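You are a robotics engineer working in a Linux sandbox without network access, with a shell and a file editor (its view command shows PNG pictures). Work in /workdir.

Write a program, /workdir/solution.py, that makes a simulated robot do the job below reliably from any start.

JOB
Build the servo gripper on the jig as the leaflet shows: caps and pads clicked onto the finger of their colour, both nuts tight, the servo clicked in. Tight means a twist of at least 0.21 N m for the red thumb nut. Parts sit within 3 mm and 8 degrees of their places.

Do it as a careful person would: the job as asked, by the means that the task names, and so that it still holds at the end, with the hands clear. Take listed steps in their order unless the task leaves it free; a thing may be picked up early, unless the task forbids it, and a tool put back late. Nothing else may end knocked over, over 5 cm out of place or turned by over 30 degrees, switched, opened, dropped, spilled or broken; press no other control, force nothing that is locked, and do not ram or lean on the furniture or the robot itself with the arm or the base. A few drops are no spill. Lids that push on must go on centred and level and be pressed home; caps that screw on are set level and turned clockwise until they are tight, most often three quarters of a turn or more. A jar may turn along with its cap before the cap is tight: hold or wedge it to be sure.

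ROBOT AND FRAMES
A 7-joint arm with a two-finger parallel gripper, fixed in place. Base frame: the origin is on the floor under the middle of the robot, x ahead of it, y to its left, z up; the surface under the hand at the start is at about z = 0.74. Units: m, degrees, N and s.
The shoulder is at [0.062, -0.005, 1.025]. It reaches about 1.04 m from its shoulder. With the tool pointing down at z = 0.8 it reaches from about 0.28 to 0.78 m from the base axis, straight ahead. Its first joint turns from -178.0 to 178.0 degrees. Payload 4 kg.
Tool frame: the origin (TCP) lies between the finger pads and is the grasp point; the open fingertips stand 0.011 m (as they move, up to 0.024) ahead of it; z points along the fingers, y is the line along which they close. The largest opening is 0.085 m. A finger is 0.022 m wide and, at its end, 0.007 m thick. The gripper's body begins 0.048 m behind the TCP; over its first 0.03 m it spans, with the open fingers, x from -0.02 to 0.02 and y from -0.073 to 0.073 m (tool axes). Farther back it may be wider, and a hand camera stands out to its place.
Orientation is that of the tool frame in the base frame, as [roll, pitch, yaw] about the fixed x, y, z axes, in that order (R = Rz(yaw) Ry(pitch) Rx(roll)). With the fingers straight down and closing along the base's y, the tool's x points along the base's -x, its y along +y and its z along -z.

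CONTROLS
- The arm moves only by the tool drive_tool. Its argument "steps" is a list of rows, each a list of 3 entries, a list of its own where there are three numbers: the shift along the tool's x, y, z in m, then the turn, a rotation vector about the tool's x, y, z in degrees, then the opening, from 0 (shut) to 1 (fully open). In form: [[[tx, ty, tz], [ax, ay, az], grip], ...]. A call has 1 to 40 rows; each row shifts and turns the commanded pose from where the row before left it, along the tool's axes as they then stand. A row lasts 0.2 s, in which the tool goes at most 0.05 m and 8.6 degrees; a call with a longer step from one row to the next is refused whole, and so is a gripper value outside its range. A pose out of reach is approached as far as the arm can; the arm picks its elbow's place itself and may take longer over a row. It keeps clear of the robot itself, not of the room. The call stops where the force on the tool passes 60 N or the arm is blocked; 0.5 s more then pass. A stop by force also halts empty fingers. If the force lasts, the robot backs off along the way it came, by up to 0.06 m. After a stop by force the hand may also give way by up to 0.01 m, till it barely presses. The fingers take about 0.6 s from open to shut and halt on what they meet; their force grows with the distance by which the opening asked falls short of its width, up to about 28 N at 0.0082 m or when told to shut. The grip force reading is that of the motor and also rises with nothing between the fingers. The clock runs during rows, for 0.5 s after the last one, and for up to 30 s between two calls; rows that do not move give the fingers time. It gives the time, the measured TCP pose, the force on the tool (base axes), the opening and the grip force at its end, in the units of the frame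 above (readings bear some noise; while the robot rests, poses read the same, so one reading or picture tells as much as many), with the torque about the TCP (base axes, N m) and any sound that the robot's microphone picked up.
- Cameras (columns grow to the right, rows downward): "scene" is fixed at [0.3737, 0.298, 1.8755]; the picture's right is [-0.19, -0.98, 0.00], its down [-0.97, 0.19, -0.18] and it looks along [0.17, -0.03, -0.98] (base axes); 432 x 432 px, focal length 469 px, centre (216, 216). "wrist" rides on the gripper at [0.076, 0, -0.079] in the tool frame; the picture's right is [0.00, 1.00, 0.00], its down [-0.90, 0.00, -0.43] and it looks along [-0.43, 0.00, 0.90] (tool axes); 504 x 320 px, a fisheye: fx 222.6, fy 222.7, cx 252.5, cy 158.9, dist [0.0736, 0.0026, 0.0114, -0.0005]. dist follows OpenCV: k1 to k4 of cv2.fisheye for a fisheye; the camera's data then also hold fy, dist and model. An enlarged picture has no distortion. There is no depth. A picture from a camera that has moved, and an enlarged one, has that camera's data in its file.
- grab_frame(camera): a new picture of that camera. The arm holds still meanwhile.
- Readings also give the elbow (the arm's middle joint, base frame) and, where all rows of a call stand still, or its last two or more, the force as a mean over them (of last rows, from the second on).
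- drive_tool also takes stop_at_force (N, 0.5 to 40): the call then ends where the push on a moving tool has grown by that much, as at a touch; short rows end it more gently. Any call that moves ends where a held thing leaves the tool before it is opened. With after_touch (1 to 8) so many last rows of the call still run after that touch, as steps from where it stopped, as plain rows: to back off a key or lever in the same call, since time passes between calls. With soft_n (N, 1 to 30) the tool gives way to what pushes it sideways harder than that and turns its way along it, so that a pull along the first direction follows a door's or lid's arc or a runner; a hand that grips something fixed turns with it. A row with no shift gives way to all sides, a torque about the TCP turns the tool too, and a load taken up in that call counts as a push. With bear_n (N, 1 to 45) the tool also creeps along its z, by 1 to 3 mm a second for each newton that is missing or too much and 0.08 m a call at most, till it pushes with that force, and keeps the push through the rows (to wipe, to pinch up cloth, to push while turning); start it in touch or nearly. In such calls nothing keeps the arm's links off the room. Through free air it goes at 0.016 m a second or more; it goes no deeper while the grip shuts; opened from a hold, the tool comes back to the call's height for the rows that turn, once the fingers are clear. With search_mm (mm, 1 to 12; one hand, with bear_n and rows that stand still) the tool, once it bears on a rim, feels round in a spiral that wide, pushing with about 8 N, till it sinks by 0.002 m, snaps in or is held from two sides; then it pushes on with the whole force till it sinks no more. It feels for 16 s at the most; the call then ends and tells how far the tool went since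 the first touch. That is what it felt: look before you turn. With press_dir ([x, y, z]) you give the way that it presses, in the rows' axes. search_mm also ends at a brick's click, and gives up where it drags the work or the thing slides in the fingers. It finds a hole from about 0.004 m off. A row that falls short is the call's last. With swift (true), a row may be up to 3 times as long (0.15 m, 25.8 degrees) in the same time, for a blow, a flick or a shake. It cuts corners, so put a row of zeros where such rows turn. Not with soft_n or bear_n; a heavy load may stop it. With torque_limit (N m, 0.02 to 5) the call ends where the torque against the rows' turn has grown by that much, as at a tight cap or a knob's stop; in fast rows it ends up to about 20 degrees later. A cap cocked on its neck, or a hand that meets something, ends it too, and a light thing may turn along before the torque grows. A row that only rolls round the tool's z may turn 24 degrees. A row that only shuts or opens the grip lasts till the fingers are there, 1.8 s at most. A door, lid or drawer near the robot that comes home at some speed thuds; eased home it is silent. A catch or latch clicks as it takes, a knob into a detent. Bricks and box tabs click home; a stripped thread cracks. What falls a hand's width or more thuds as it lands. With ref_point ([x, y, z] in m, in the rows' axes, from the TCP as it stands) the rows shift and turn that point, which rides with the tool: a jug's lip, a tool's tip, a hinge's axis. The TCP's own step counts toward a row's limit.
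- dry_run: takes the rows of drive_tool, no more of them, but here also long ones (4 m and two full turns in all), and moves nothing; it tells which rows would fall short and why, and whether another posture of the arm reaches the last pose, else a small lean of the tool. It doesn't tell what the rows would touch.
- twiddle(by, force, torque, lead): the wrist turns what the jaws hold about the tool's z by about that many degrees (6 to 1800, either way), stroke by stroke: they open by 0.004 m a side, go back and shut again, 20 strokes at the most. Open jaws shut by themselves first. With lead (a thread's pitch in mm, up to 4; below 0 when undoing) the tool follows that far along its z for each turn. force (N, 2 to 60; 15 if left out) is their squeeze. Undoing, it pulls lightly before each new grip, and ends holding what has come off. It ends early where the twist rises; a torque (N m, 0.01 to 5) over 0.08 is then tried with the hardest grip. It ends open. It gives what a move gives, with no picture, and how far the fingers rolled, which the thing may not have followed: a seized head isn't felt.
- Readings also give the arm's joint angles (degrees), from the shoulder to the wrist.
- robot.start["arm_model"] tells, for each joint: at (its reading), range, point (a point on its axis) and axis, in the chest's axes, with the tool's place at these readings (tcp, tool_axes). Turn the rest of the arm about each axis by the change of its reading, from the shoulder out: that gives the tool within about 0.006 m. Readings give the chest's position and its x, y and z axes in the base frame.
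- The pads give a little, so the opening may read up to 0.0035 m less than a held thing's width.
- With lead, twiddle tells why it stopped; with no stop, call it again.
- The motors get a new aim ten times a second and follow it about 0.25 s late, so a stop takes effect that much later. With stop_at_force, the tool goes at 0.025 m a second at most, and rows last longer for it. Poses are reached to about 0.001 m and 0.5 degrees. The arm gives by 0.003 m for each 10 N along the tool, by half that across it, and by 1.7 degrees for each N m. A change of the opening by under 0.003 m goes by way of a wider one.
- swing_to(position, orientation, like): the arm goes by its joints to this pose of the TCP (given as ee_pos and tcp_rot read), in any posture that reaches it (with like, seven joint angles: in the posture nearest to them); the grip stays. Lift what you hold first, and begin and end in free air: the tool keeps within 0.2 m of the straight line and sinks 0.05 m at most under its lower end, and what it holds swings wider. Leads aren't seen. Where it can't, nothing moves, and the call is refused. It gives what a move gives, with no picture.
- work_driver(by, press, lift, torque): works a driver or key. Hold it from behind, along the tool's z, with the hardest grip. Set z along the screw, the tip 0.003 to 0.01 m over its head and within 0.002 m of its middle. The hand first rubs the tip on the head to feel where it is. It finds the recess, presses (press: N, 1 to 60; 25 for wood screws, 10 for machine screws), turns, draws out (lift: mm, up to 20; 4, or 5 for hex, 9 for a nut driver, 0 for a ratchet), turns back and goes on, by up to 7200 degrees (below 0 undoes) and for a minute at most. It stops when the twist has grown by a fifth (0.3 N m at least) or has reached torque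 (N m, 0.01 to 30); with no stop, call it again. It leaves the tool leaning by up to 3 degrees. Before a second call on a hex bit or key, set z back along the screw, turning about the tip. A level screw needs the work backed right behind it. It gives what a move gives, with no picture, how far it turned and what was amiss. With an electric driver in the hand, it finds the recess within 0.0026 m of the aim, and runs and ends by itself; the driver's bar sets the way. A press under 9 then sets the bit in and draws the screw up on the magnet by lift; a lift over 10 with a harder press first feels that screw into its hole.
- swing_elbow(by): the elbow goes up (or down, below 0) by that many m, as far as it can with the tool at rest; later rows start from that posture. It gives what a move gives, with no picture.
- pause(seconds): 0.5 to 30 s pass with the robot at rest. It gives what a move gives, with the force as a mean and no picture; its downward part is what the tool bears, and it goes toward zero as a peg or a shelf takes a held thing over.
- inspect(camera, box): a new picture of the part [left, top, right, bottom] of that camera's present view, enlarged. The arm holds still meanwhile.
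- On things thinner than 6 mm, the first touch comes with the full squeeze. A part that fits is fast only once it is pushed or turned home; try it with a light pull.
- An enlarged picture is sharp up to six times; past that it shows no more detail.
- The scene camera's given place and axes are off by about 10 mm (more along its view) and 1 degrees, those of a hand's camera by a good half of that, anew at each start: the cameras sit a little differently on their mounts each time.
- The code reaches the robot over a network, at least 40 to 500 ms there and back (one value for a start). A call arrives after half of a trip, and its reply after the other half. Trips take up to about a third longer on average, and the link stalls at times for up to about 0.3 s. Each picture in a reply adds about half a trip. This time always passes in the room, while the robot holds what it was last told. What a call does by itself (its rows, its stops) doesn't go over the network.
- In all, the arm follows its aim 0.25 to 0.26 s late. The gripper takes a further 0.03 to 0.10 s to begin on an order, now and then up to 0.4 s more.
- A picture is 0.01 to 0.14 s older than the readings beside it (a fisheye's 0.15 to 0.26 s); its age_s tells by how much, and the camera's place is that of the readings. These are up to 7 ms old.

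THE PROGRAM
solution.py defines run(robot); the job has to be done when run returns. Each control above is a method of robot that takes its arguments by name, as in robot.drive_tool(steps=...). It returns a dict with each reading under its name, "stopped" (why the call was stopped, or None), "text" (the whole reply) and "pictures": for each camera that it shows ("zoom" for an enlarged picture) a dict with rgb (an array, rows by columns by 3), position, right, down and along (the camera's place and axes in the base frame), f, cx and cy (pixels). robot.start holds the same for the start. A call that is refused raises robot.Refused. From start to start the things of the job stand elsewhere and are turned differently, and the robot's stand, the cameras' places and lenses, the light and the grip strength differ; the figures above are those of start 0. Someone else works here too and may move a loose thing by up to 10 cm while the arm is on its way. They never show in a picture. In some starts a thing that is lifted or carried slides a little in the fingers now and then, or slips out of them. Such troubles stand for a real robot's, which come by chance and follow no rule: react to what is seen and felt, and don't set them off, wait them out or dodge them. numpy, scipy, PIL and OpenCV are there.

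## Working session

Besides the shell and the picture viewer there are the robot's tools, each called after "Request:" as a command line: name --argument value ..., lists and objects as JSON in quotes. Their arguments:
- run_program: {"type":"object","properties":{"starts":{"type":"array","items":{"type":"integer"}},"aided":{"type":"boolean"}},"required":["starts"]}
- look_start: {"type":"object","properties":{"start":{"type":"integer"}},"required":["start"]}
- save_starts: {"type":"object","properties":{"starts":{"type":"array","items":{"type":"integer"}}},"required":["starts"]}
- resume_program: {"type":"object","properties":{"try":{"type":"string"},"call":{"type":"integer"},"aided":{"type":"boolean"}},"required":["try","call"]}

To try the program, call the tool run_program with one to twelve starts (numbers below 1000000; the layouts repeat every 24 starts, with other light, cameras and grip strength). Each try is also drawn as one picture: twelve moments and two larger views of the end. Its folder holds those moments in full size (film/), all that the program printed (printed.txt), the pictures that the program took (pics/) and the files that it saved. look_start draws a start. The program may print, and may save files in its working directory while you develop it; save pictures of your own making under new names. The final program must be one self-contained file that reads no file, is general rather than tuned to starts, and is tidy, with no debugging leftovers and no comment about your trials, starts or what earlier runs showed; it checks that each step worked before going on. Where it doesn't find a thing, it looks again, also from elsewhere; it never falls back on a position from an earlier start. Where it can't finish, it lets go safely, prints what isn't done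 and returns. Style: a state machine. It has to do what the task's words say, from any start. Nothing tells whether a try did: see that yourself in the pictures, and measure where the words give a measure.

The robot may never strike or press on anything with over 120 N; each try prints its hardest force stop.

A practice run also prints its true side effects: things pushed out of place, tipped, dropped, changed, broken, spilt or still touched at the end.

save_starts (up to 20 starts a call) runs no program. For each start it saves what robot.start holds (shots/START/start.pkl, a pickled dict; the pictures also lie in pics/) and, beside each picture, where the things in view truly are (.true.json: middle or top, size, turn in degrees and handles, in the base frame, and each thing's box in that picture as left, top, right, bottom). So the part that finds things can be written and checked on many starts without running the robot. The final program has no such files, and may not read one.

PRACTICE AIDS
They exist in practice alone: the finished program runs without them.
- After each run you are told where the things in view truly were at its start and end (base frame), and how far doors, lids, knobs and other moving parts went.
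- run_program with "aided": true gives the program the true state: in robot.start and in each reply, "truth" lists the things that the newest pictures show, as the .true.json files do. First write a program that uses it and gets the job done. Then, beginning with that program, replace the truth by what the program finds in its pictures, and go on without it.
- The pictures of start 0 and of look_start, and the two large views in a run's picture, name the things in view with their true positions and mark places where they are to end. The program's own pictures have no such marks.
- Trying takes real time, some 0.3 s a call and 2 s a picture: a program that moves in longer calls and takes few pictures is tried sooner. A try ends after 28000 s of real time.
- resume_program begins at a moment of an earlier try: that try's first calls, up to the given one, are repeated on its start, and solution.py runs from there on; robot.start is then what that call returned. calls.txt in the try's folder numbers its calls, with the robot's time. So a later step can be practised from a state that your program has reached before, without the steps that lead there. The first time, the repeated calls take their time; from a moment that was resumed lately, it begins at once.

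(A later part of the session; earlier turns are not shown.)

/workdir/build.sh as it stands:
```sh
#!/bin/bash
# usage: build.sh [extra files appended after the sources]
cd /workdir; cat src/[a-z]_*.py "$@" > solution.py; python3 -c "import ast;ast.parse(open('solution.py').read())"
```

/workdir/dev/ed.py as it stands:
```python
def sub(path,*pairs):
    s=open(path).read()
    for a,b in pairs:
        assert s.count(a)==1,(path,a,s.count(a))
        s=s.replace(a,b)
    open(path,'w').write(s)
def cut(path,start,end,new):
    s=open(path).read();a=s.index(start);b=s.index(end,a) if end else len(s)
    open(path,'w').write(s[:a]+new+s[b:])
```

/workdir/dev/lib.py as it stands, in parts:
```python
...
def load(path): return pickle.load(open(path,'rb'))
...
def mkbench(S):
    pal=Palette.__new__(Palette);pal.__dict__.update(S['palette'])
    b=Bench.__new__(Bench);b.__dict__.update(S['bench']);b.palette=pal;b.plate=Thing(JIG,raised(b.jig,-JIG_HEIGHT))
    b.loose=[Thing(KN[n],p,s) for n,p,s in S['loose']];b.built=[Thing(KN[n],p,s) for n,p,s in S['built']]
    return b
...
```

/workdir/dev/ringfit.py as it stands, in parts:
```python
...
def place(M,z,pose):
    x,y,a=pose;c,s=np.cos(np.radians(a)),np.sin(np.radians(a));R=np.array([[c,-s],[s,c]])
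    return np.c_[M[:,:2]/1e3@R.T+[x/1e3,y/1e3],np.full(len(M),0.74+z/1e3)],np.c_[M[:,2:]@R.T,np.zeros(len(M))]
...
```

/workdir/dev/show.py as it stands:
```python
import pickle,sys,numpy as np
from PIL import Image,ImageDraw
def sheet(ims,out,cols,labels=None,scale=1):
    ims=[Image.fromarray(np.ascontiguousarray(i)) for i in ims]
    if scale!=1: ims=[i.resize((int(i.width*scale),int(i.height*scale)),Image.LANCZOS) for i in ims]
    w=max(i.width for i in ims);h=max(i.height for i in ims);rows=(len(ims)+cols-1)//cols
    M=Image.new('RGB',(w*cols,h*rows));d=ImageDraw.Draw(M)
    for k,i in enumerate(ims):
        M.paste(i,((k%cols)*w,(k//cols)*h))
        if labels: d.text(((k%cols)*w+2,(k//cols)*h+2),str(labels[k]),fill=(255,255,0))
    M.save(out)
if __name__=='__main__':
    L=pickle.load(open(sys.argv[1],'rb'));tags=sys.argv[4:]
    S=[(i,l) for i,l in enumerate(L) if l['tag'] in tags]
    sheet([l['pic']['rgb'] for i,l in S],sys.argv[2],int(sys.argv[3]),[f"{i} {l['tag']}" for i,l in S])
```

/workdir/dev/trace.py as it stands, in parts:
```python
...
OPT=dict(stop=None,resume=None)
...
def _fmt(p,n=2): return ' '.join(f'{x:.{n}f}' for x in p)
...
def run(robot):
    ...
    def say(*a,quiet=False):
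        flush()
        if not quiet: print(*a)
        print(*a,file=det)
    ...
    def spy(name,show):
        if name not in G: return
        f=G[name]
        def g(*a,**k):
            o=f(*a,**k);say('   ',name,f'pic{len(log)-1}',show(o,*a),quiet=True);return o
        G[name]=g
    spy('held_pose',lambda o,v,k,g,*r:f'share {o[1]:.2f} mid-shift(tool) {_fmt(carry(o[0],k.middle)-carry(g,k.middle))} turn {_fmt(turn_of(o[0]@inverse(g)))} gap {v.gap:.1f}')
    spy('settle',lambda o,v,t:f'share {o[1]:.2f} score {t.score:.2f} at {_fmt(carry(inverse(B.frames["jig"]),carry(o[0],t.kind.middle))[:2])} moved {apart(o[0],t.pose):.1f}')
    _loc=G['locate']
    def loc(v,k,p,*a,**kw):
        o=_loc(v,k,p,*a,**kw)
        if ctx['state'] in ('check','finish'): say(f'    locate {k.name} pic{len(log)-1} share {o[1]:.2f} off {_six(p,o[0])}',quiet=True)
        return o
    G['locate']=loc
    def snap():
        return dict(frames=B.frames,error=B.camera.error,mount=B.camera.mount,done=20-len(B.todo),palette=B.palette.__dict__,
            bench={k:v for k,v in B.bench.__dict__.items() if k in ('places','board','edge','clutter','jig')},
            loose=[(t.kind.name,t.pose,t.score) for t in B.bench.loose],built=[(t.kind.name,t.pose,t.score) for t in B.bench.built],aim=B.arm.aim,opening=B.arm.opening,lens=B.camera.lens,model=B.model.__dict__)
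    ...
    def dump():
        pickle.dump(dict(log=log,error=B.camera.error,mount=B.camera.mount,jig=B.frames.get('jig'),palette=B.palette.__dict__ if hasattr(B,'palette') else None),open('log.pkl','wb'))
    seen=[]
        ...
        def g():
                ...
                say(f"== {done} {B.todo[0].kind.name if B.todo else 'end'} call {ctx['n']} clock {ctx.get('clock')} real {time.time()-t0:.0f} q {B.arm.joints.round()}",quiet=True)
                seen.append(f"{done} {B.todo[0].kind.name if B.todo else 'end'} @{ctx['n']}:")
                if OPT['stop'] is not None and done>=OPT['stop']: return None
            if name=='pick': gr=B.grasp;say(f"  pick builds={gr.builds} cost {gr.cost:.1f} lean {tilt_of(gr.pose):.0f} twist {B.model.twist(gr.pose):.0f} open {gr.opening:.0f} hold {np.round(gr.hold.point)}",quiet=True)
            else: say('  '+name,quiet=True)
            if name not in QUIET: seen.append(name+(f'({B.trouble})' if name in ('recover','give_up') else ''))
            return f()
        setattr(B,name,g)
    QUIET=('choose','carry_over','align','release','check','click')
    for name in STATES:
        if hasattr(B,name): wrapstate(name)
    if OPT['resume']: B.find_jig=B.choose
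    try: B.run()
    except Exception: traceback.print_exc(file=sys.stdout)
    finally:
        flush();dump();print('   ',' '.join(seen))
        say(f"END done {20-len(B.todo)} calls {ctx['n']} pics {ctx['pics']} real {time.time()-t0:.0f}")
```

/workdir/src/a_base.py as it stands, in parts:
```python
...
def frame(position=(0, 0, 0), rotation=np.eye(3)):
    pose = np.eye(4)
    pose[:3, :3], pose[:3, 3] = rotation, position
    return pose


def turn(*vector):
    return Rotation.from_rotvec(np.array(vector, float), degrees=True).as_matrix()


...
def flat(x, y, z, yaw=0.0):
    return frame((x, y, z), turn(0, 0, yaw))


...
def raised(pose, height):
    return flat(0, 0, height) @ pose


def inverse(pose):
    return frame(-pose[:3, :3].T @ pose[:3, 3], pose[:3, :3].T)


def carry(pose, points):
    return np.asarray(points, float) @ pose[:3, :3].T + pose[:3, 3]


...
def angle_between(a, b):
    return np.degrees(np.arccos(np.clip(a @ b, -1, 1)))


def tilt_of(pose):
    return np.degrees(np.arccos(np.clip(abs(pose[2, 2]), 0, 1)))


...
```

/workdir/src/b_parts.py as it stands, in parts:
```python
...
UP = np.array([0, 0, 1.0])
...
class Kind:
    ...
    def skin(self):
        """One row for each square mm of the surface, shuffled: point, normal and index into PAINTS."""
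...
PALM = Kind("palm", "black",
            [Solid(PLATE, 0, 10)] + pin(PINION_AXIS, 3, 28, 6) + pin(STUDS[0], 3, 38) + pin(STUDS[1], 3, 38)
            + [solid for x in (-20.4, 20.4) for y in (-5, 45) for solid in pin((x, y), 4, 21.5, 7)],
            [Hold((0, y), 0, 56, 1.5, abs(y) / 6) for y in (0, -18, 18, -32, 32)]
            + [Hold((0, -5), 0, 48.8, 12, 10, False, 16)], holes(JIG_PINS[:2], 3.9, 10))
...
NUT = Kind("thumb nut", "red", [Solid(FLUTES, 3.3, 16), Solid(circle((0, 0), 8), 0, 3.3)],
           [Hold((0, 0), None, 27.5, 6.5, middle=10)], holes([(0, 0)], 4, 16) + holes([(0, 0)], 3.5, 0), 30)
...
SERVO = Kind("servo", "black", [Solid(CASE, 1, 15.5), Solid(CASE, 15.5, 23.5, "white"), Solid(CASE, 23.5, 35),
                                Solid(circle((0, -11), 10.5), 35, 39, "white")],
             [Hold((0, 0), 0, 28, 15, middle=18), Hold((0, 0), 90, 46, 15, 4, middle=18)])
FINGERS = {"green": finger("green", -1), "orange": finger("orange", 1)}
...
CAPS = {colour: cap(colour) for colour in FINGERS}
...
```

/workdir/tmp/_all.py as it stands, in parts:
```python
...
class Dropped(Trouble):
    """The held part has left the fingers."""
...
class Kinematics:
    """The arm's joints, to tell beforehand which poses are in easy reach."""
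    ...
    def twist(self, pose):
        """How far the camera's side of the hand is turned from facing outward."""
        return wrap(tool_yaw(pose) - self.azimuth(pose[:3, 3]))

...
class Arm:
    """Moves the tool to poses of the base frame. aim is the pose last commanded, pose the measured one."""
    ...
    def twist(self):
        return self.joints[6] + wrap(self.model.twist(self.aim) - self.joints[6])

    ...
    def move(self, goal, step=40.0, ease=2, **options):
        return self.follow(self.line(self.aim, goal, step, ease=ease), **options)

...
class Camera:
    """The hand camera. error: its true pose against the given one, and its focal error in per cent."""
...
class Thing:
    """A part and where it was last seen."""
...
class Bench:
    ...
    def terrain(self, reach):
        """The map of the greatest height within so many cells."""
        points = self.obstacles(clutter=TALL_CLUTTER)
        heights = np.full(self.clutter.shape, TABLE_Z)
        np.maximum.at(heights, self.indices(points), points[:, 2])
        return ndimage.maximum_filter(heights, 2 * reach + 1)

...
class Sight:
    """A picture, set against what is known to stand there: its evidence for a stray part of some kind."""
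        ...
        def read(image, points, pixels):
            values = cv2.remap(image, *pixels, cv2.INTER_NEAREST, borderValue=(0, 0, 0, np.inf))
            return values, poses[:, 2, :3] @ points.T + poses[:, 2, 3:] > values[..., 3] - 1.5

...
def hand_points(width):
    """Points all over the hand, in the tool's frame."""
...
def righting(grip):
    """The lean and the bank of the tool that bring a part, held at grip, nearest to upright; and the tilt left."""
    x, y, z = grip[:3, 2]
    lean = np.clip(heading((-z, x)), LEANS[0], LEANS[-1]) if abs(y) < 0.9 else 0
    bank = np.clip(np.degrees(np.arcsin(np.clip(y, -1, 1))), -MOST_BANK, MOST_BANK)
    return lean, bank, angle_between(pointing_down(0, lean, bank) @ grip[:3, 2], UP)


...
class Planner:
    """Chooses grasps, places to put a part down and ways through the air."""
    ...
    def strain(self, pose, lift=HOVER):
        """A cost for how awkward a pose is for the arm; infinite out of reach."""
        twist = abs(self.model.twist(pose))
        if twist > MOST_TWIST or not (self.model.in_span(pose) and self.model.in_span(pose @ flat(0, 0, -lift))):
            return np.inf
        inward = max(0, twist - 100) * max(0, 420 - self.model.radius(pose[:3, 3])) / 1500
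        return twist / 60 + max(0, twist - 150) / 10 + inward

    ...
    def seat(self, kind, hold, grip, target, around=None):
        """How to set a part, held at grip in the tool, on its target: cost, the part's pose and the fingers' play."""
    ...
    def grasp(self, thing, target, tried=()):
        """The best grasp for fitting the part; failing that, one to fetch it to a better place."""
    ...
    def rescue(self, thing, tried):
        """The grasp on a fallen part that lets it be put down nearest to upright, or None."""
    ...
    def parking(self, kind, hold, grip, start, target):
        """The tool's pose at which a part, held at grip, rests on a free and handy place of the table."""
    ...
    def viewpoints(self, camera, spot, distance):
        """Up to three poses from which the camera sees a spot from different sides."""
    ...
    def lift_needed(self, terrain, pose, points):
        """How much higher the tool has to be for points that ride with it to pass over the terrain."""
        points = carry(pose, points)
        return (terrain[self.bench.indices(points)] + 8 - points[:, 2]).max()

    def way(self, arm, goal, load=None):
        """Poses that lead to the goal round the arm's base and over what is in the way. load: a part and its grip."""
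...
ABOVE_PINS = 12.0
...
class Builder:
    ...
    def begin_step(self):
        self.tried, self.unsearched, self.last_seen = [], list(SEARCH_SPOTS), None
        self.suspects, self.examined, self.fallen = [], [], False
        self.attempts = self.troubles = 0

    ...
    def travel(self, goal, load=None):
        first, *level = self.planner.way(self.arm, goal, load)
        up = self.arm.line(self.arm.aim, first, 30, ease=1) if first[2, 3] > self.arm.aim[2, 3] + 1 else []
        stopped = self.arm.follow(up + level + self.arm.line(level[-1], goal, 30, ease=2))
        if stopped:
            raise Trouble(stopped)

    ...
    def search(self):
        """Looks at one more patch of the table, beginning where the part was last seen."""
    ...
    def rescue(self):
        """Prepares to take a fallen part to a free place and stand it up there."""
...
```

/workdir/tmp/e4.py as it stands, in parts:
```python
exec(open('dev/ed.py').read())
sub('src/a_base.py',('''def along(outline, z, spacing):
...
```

```bash
cd /workdir && cat > tmp/e5.py <<'EOF'
exec(open('dev/ed.py').read())
sub('dev/trace.py',
("    _loc=G['locate']","""    fits=[];looks=[]
    def _fp(o,ss,k,spot):
        fits.append(dict(kind=k.name,spot=spot,pics=list(range(len(log)-len(ss),len(log))),pose=o[0],score=o[1],snap=snap(),tried=list(B.tried)))
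        seen.append(f'<{o[1]:.2f} {angle_between(o[0][:3,2],UP):.0f}d z{o[0][2,3]-740:.0f}>')
        return f'fit{len(fits)-1} {k.name} score {o[1]:.2f} tilt {angle_between(o[0][:3,2],UP):.0f} at {_fmt(carry(inverse(B.frames["jig"]),carry(o[0],k.skin[:,:3].mean(0))),0)} spot {_fmt(carry(inverse(B.frames["jig"]),spot),0)}'
    spy('fallen_pose',_fp)
    _sus=Sight.suspects
    def sus(s):
        o=_sus(s);looks.append(dict(kind=s.kind.name,pic=len(log)-1,snap=snap(),last=B.last_seen));say(f'    suspects pic{len(log)-1}',[_fmt(carry(inverse(B.frames["jig"]),p),0) for p in o],quiet=True);return o
    Sight.suspects=sus
    _loc=G['locate']"""),
("bench={k:v for k,v in B.bench.__dict__.items() if k in ('places','board','edge','clutter','jig')}","bench={k:(v.copy() if k=='clutter' else v) for k,v in B.bench.__dict__.items() if k in ('places','board','edge','clutter','jig')}"),
("pickle.dump(dict(log=log,","pickle.dump(dict(log=log,fits=fits,looks=looks,"),
("    QUIET=(","""    if OPT.get('stress'):
        rng=np.random.default_rng(int(abs(st['ee_pos'][0]*1e5))+OPT.get('seed',0));normal=B.carry_over;quit=B.give_up
        G['MOST_ATTEMPTS']=10
        def carry_over():
            if ctx.get('dropped')==len(B.todo): return normal()
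            ctx['dropped']=len(B.todo);kind=B.step.kind
            if rng.random()>OPT['stress']*(0.5 if kind.radius>30 else 1): return normal()
            cost,B.place,play=B.planner.seat(kind,B.grasp.hold,B.grip,B.target)
            poses=B.planner.way(B.arm,raised(B.place@inverse(B.grip),B.step.lead+ABOVE_PINS),(kind,B.grip))
            n=int(rng.integers(0,len(poses)-1));pose=poses[n];tilt=rng.uniform(-28,50) if kind.radius<30 and rng.random()<OPT.get('tilt',0.6) else 0
            tip=flat(0,0,20);goal=raised(pose@tip@frame(rotation=turn(0,tilt,0))@inverse(tip),12 if tilt else 0)
            if B.planner.lift_needed(B.bench.terrain(2),goal,hand_points(30))>0 or B.planner.strain(goal,0)==np.inf: goal,tilt=pose,0
            B.travel(goal,(kind,B.grip));B.arm.loaded=False;B.arm.opening=min(85,B.arm.gap+20)
            d=poses[min(n+2,len(poses)-1)][:3,3]-pose[:3,3];B.arm.move(flat(d[0],d[1],max(d[2],0))@goal,30,0)
            say(f'    FORCED DROP at {_fmt(carry(inverse(B.frames["jig"]),carry(goal@B.grip,kind.middle)),0)} tilt {tilt:.0f}',quiet=True)
            raise Dropped('forced')
        def give_up():
            if B.arm.loaded or B.bench is None or B.step.kind is PALM or B.step.kind in FINGERS.values(): return quit()
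            B.frames.setdefault(B.step.kind.name,B.target);B.todo.pop(0);B.begin_step();return B.choose
        B.carry_over,B.give_up=carry_over,give_up
        _bs=B.begin_step
        _lost=B.lost
        def lost():
            o=_lost();j=carry(inverse(B.frames['jig']),B.last_seen)[:2];B.unsearched=sorted(B.unsearched,key=lambda s:np.linalg.norm(s-j))[:4];return o
        B.lost=lost
    QUIET=("""),
("QUIET=('choose','carry_over','align','release','check','click')","QUIET=('choose','carry_over','align','release','check','click','look_round','examine','approach','pick','tighten')"),
("if extra and not re.fullmatch(r'(STOP\\d+)? ?/? ?(heard: snap)?',extra): print","if extra and not re.fullmatch(r'(STOP\\d+)? ?/? ?(heard: snap)?( / STOP\\d+)?',extra) and not re.search('torque grew by|rose to the torque|it sank and bears',extra): print"),
)
EOF
python3 tmp/e5.py; cat > dev/opt.py <<'EOF'
STATES='find_jig calibrate survey search look_round examine rescue unwind choose approach pick park carry_over align insert click screw tighten release check finish lost recover give_up'.split()
OPT.update(stress=0.8,chars=110)
EOF
./build.sh dev/trace.py; cat > tmp/f3.py <<'EOF'
__name__='x'
exec(open('/workdir/dev/lib.py').read())
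r,snap,k='013_start1',18,NUT
S=load(f'/workdir/runs/{r}/snap{snap}.pkl');b=mkbench(S);b.loose=[t for t in b.loose if t.kind is not k]
m=Kinematics.__new__(Kinematics);m.__dict__.update(S['model']);P=Planner(m,b)
cam=Camera.__new__(Camera);cam.mount=S['mount']
def side(k,z,c):
    R=Rotation.align_vectors([z],[[0,0,1]])[0].as_matrix();p=frame(rotation=R);p[:3,3]=c-R@k.skin[:,:3].mean(0);return p
for k,pose in ((NUT,side(NUT,[-0.61,0.79,0],np.array([548,460,754]))),(NUT,side(NUT,[0,0.01,-1],np.array([551,468,747]))),(CAPS['green'],side(CAPS['green'],[0.7,0.7,0],np.array([551,468,748]))),(SERVO,side(SERVO,[-0.67,0.66,-0.34],np.array([356,363,797])))):
    t=time.time();vp=P.viewpoints(cam,pose[:3,3],175);print('views',[(round(m.twist(p)),round(tilt_of(p)),np.round(carry(p,cam.mount[:3,3])-pose[:3,3])) for p in vp],round(time.time()-t,2))
    t=time.time();g=P.rescue(Thing(k,pose),[]);print(k.name,g and (g.hold.width,round(g.cost,1),round(g.opening),np.round(g.pose[2,:3],2),np.round(righting(g.grip)),np.round(carry(g.grip,k.skin[:,:3].mean(0)),1)),round(time.time()-t,2))
    if g:
        t=time.time();tool=P.parking(k,g.hold,g.grip,g.pose,b.jig);print(' park',np.round(tool[:3,3]),round(m.twist(tool)),round(tilt_of(tool)),carry(tool@g.grip,k.skin[:,:3])[:,2].min().round(1),round(time.time()-t,2))
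        arm=Arm.__new__(Arm);arm.model=m;arm.aim=raised(g.pose,30);arm.joints=np.r_[np.zeros(6),m.twist(g.pose)];arm.gap=arm.opening=g.hold.width
        t=time.time();w=P.way(arm,raised(tool,30),(k,g.grip));print(' way',[round(p[2,3]) for p in w],round(time.time()-t,2))
EOF
python3 tmp/f3.py
```

```text
views [(-8, 0, array([-54.,  59., 156.])), (8, 0, array([ 54., -59., 156.])), (0, 0, array([ 64.,  59., 152.]))] 0.08
thumb nut (27.5, np.float64(11.7), 40, array([-0.26,  0.  , -0.97]), array([52., -0., 23.]), array([-1. , -0. , 19.2])) 1.09
 park [575. 332. 763.] 0 52 738.9 1.02
 way [802, 802, 801, 801, 800, 800, 799, 799, 798, 798, 797, 797, 796, 796, 795, 795, 794, 794, 793, 793, 793] 0.1
views [(-7, 0, array([-55.,  58., 156.])), (8, 0, array([ 55., -58., 156.])), (0, 0, array([ 63.,  60., 152.]))] 0.1
thumb nut (27.5, np.float64(35.3), 40, array([ 0.  , -0.01, -1.  ]), array([ 52.,   0., 128.]), array([-0. , -0. , 17.9])) 4.51
 park [575. 332. 765.] 0 52 738.9 0.87
 way [795, 795, 795, 795, 795, 795, 795, 795, 795, 795, 795, 795] 0.04
views [(-8, 0, array([-55.,  58., 156.])), (8, 0, array([ 55., -58., 156.])), (0, 0, array([ 63.,  60., 152.]))] 0.1
green cap (16, np.float64(12.7), 28, array([ 0., -0., -1.]), array([52.,  0., 38.]), array([ 0.4, -0. , 19.3])) 0.55
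 park [551. 356. 762.] 41 52 741.6 0.97
 way [797, 797, 796, 796, 795, 795, 795, 794, 794, 793, 793, 792, 792] 0.07
views [(-11, 0, array([-60.,  52., 156.])), (12, 0, array([ 60., -52., 156.])), (0, 0, array([ 58.,  66., 152.]))] 0.13
servo (39, np.float64(21.5), 51, array([ 0.  ,  0.34, -0.94]), array([  0., -32.,  58.]), array([-0.3,  1.3, 17.6])) 0.56
 park [475. 259. 785.] 1 32 738.9 1.05
 way [843, 840, 837, 835, 832, 829, 826, 823, 820, 817, 816, 815] 0.04
```

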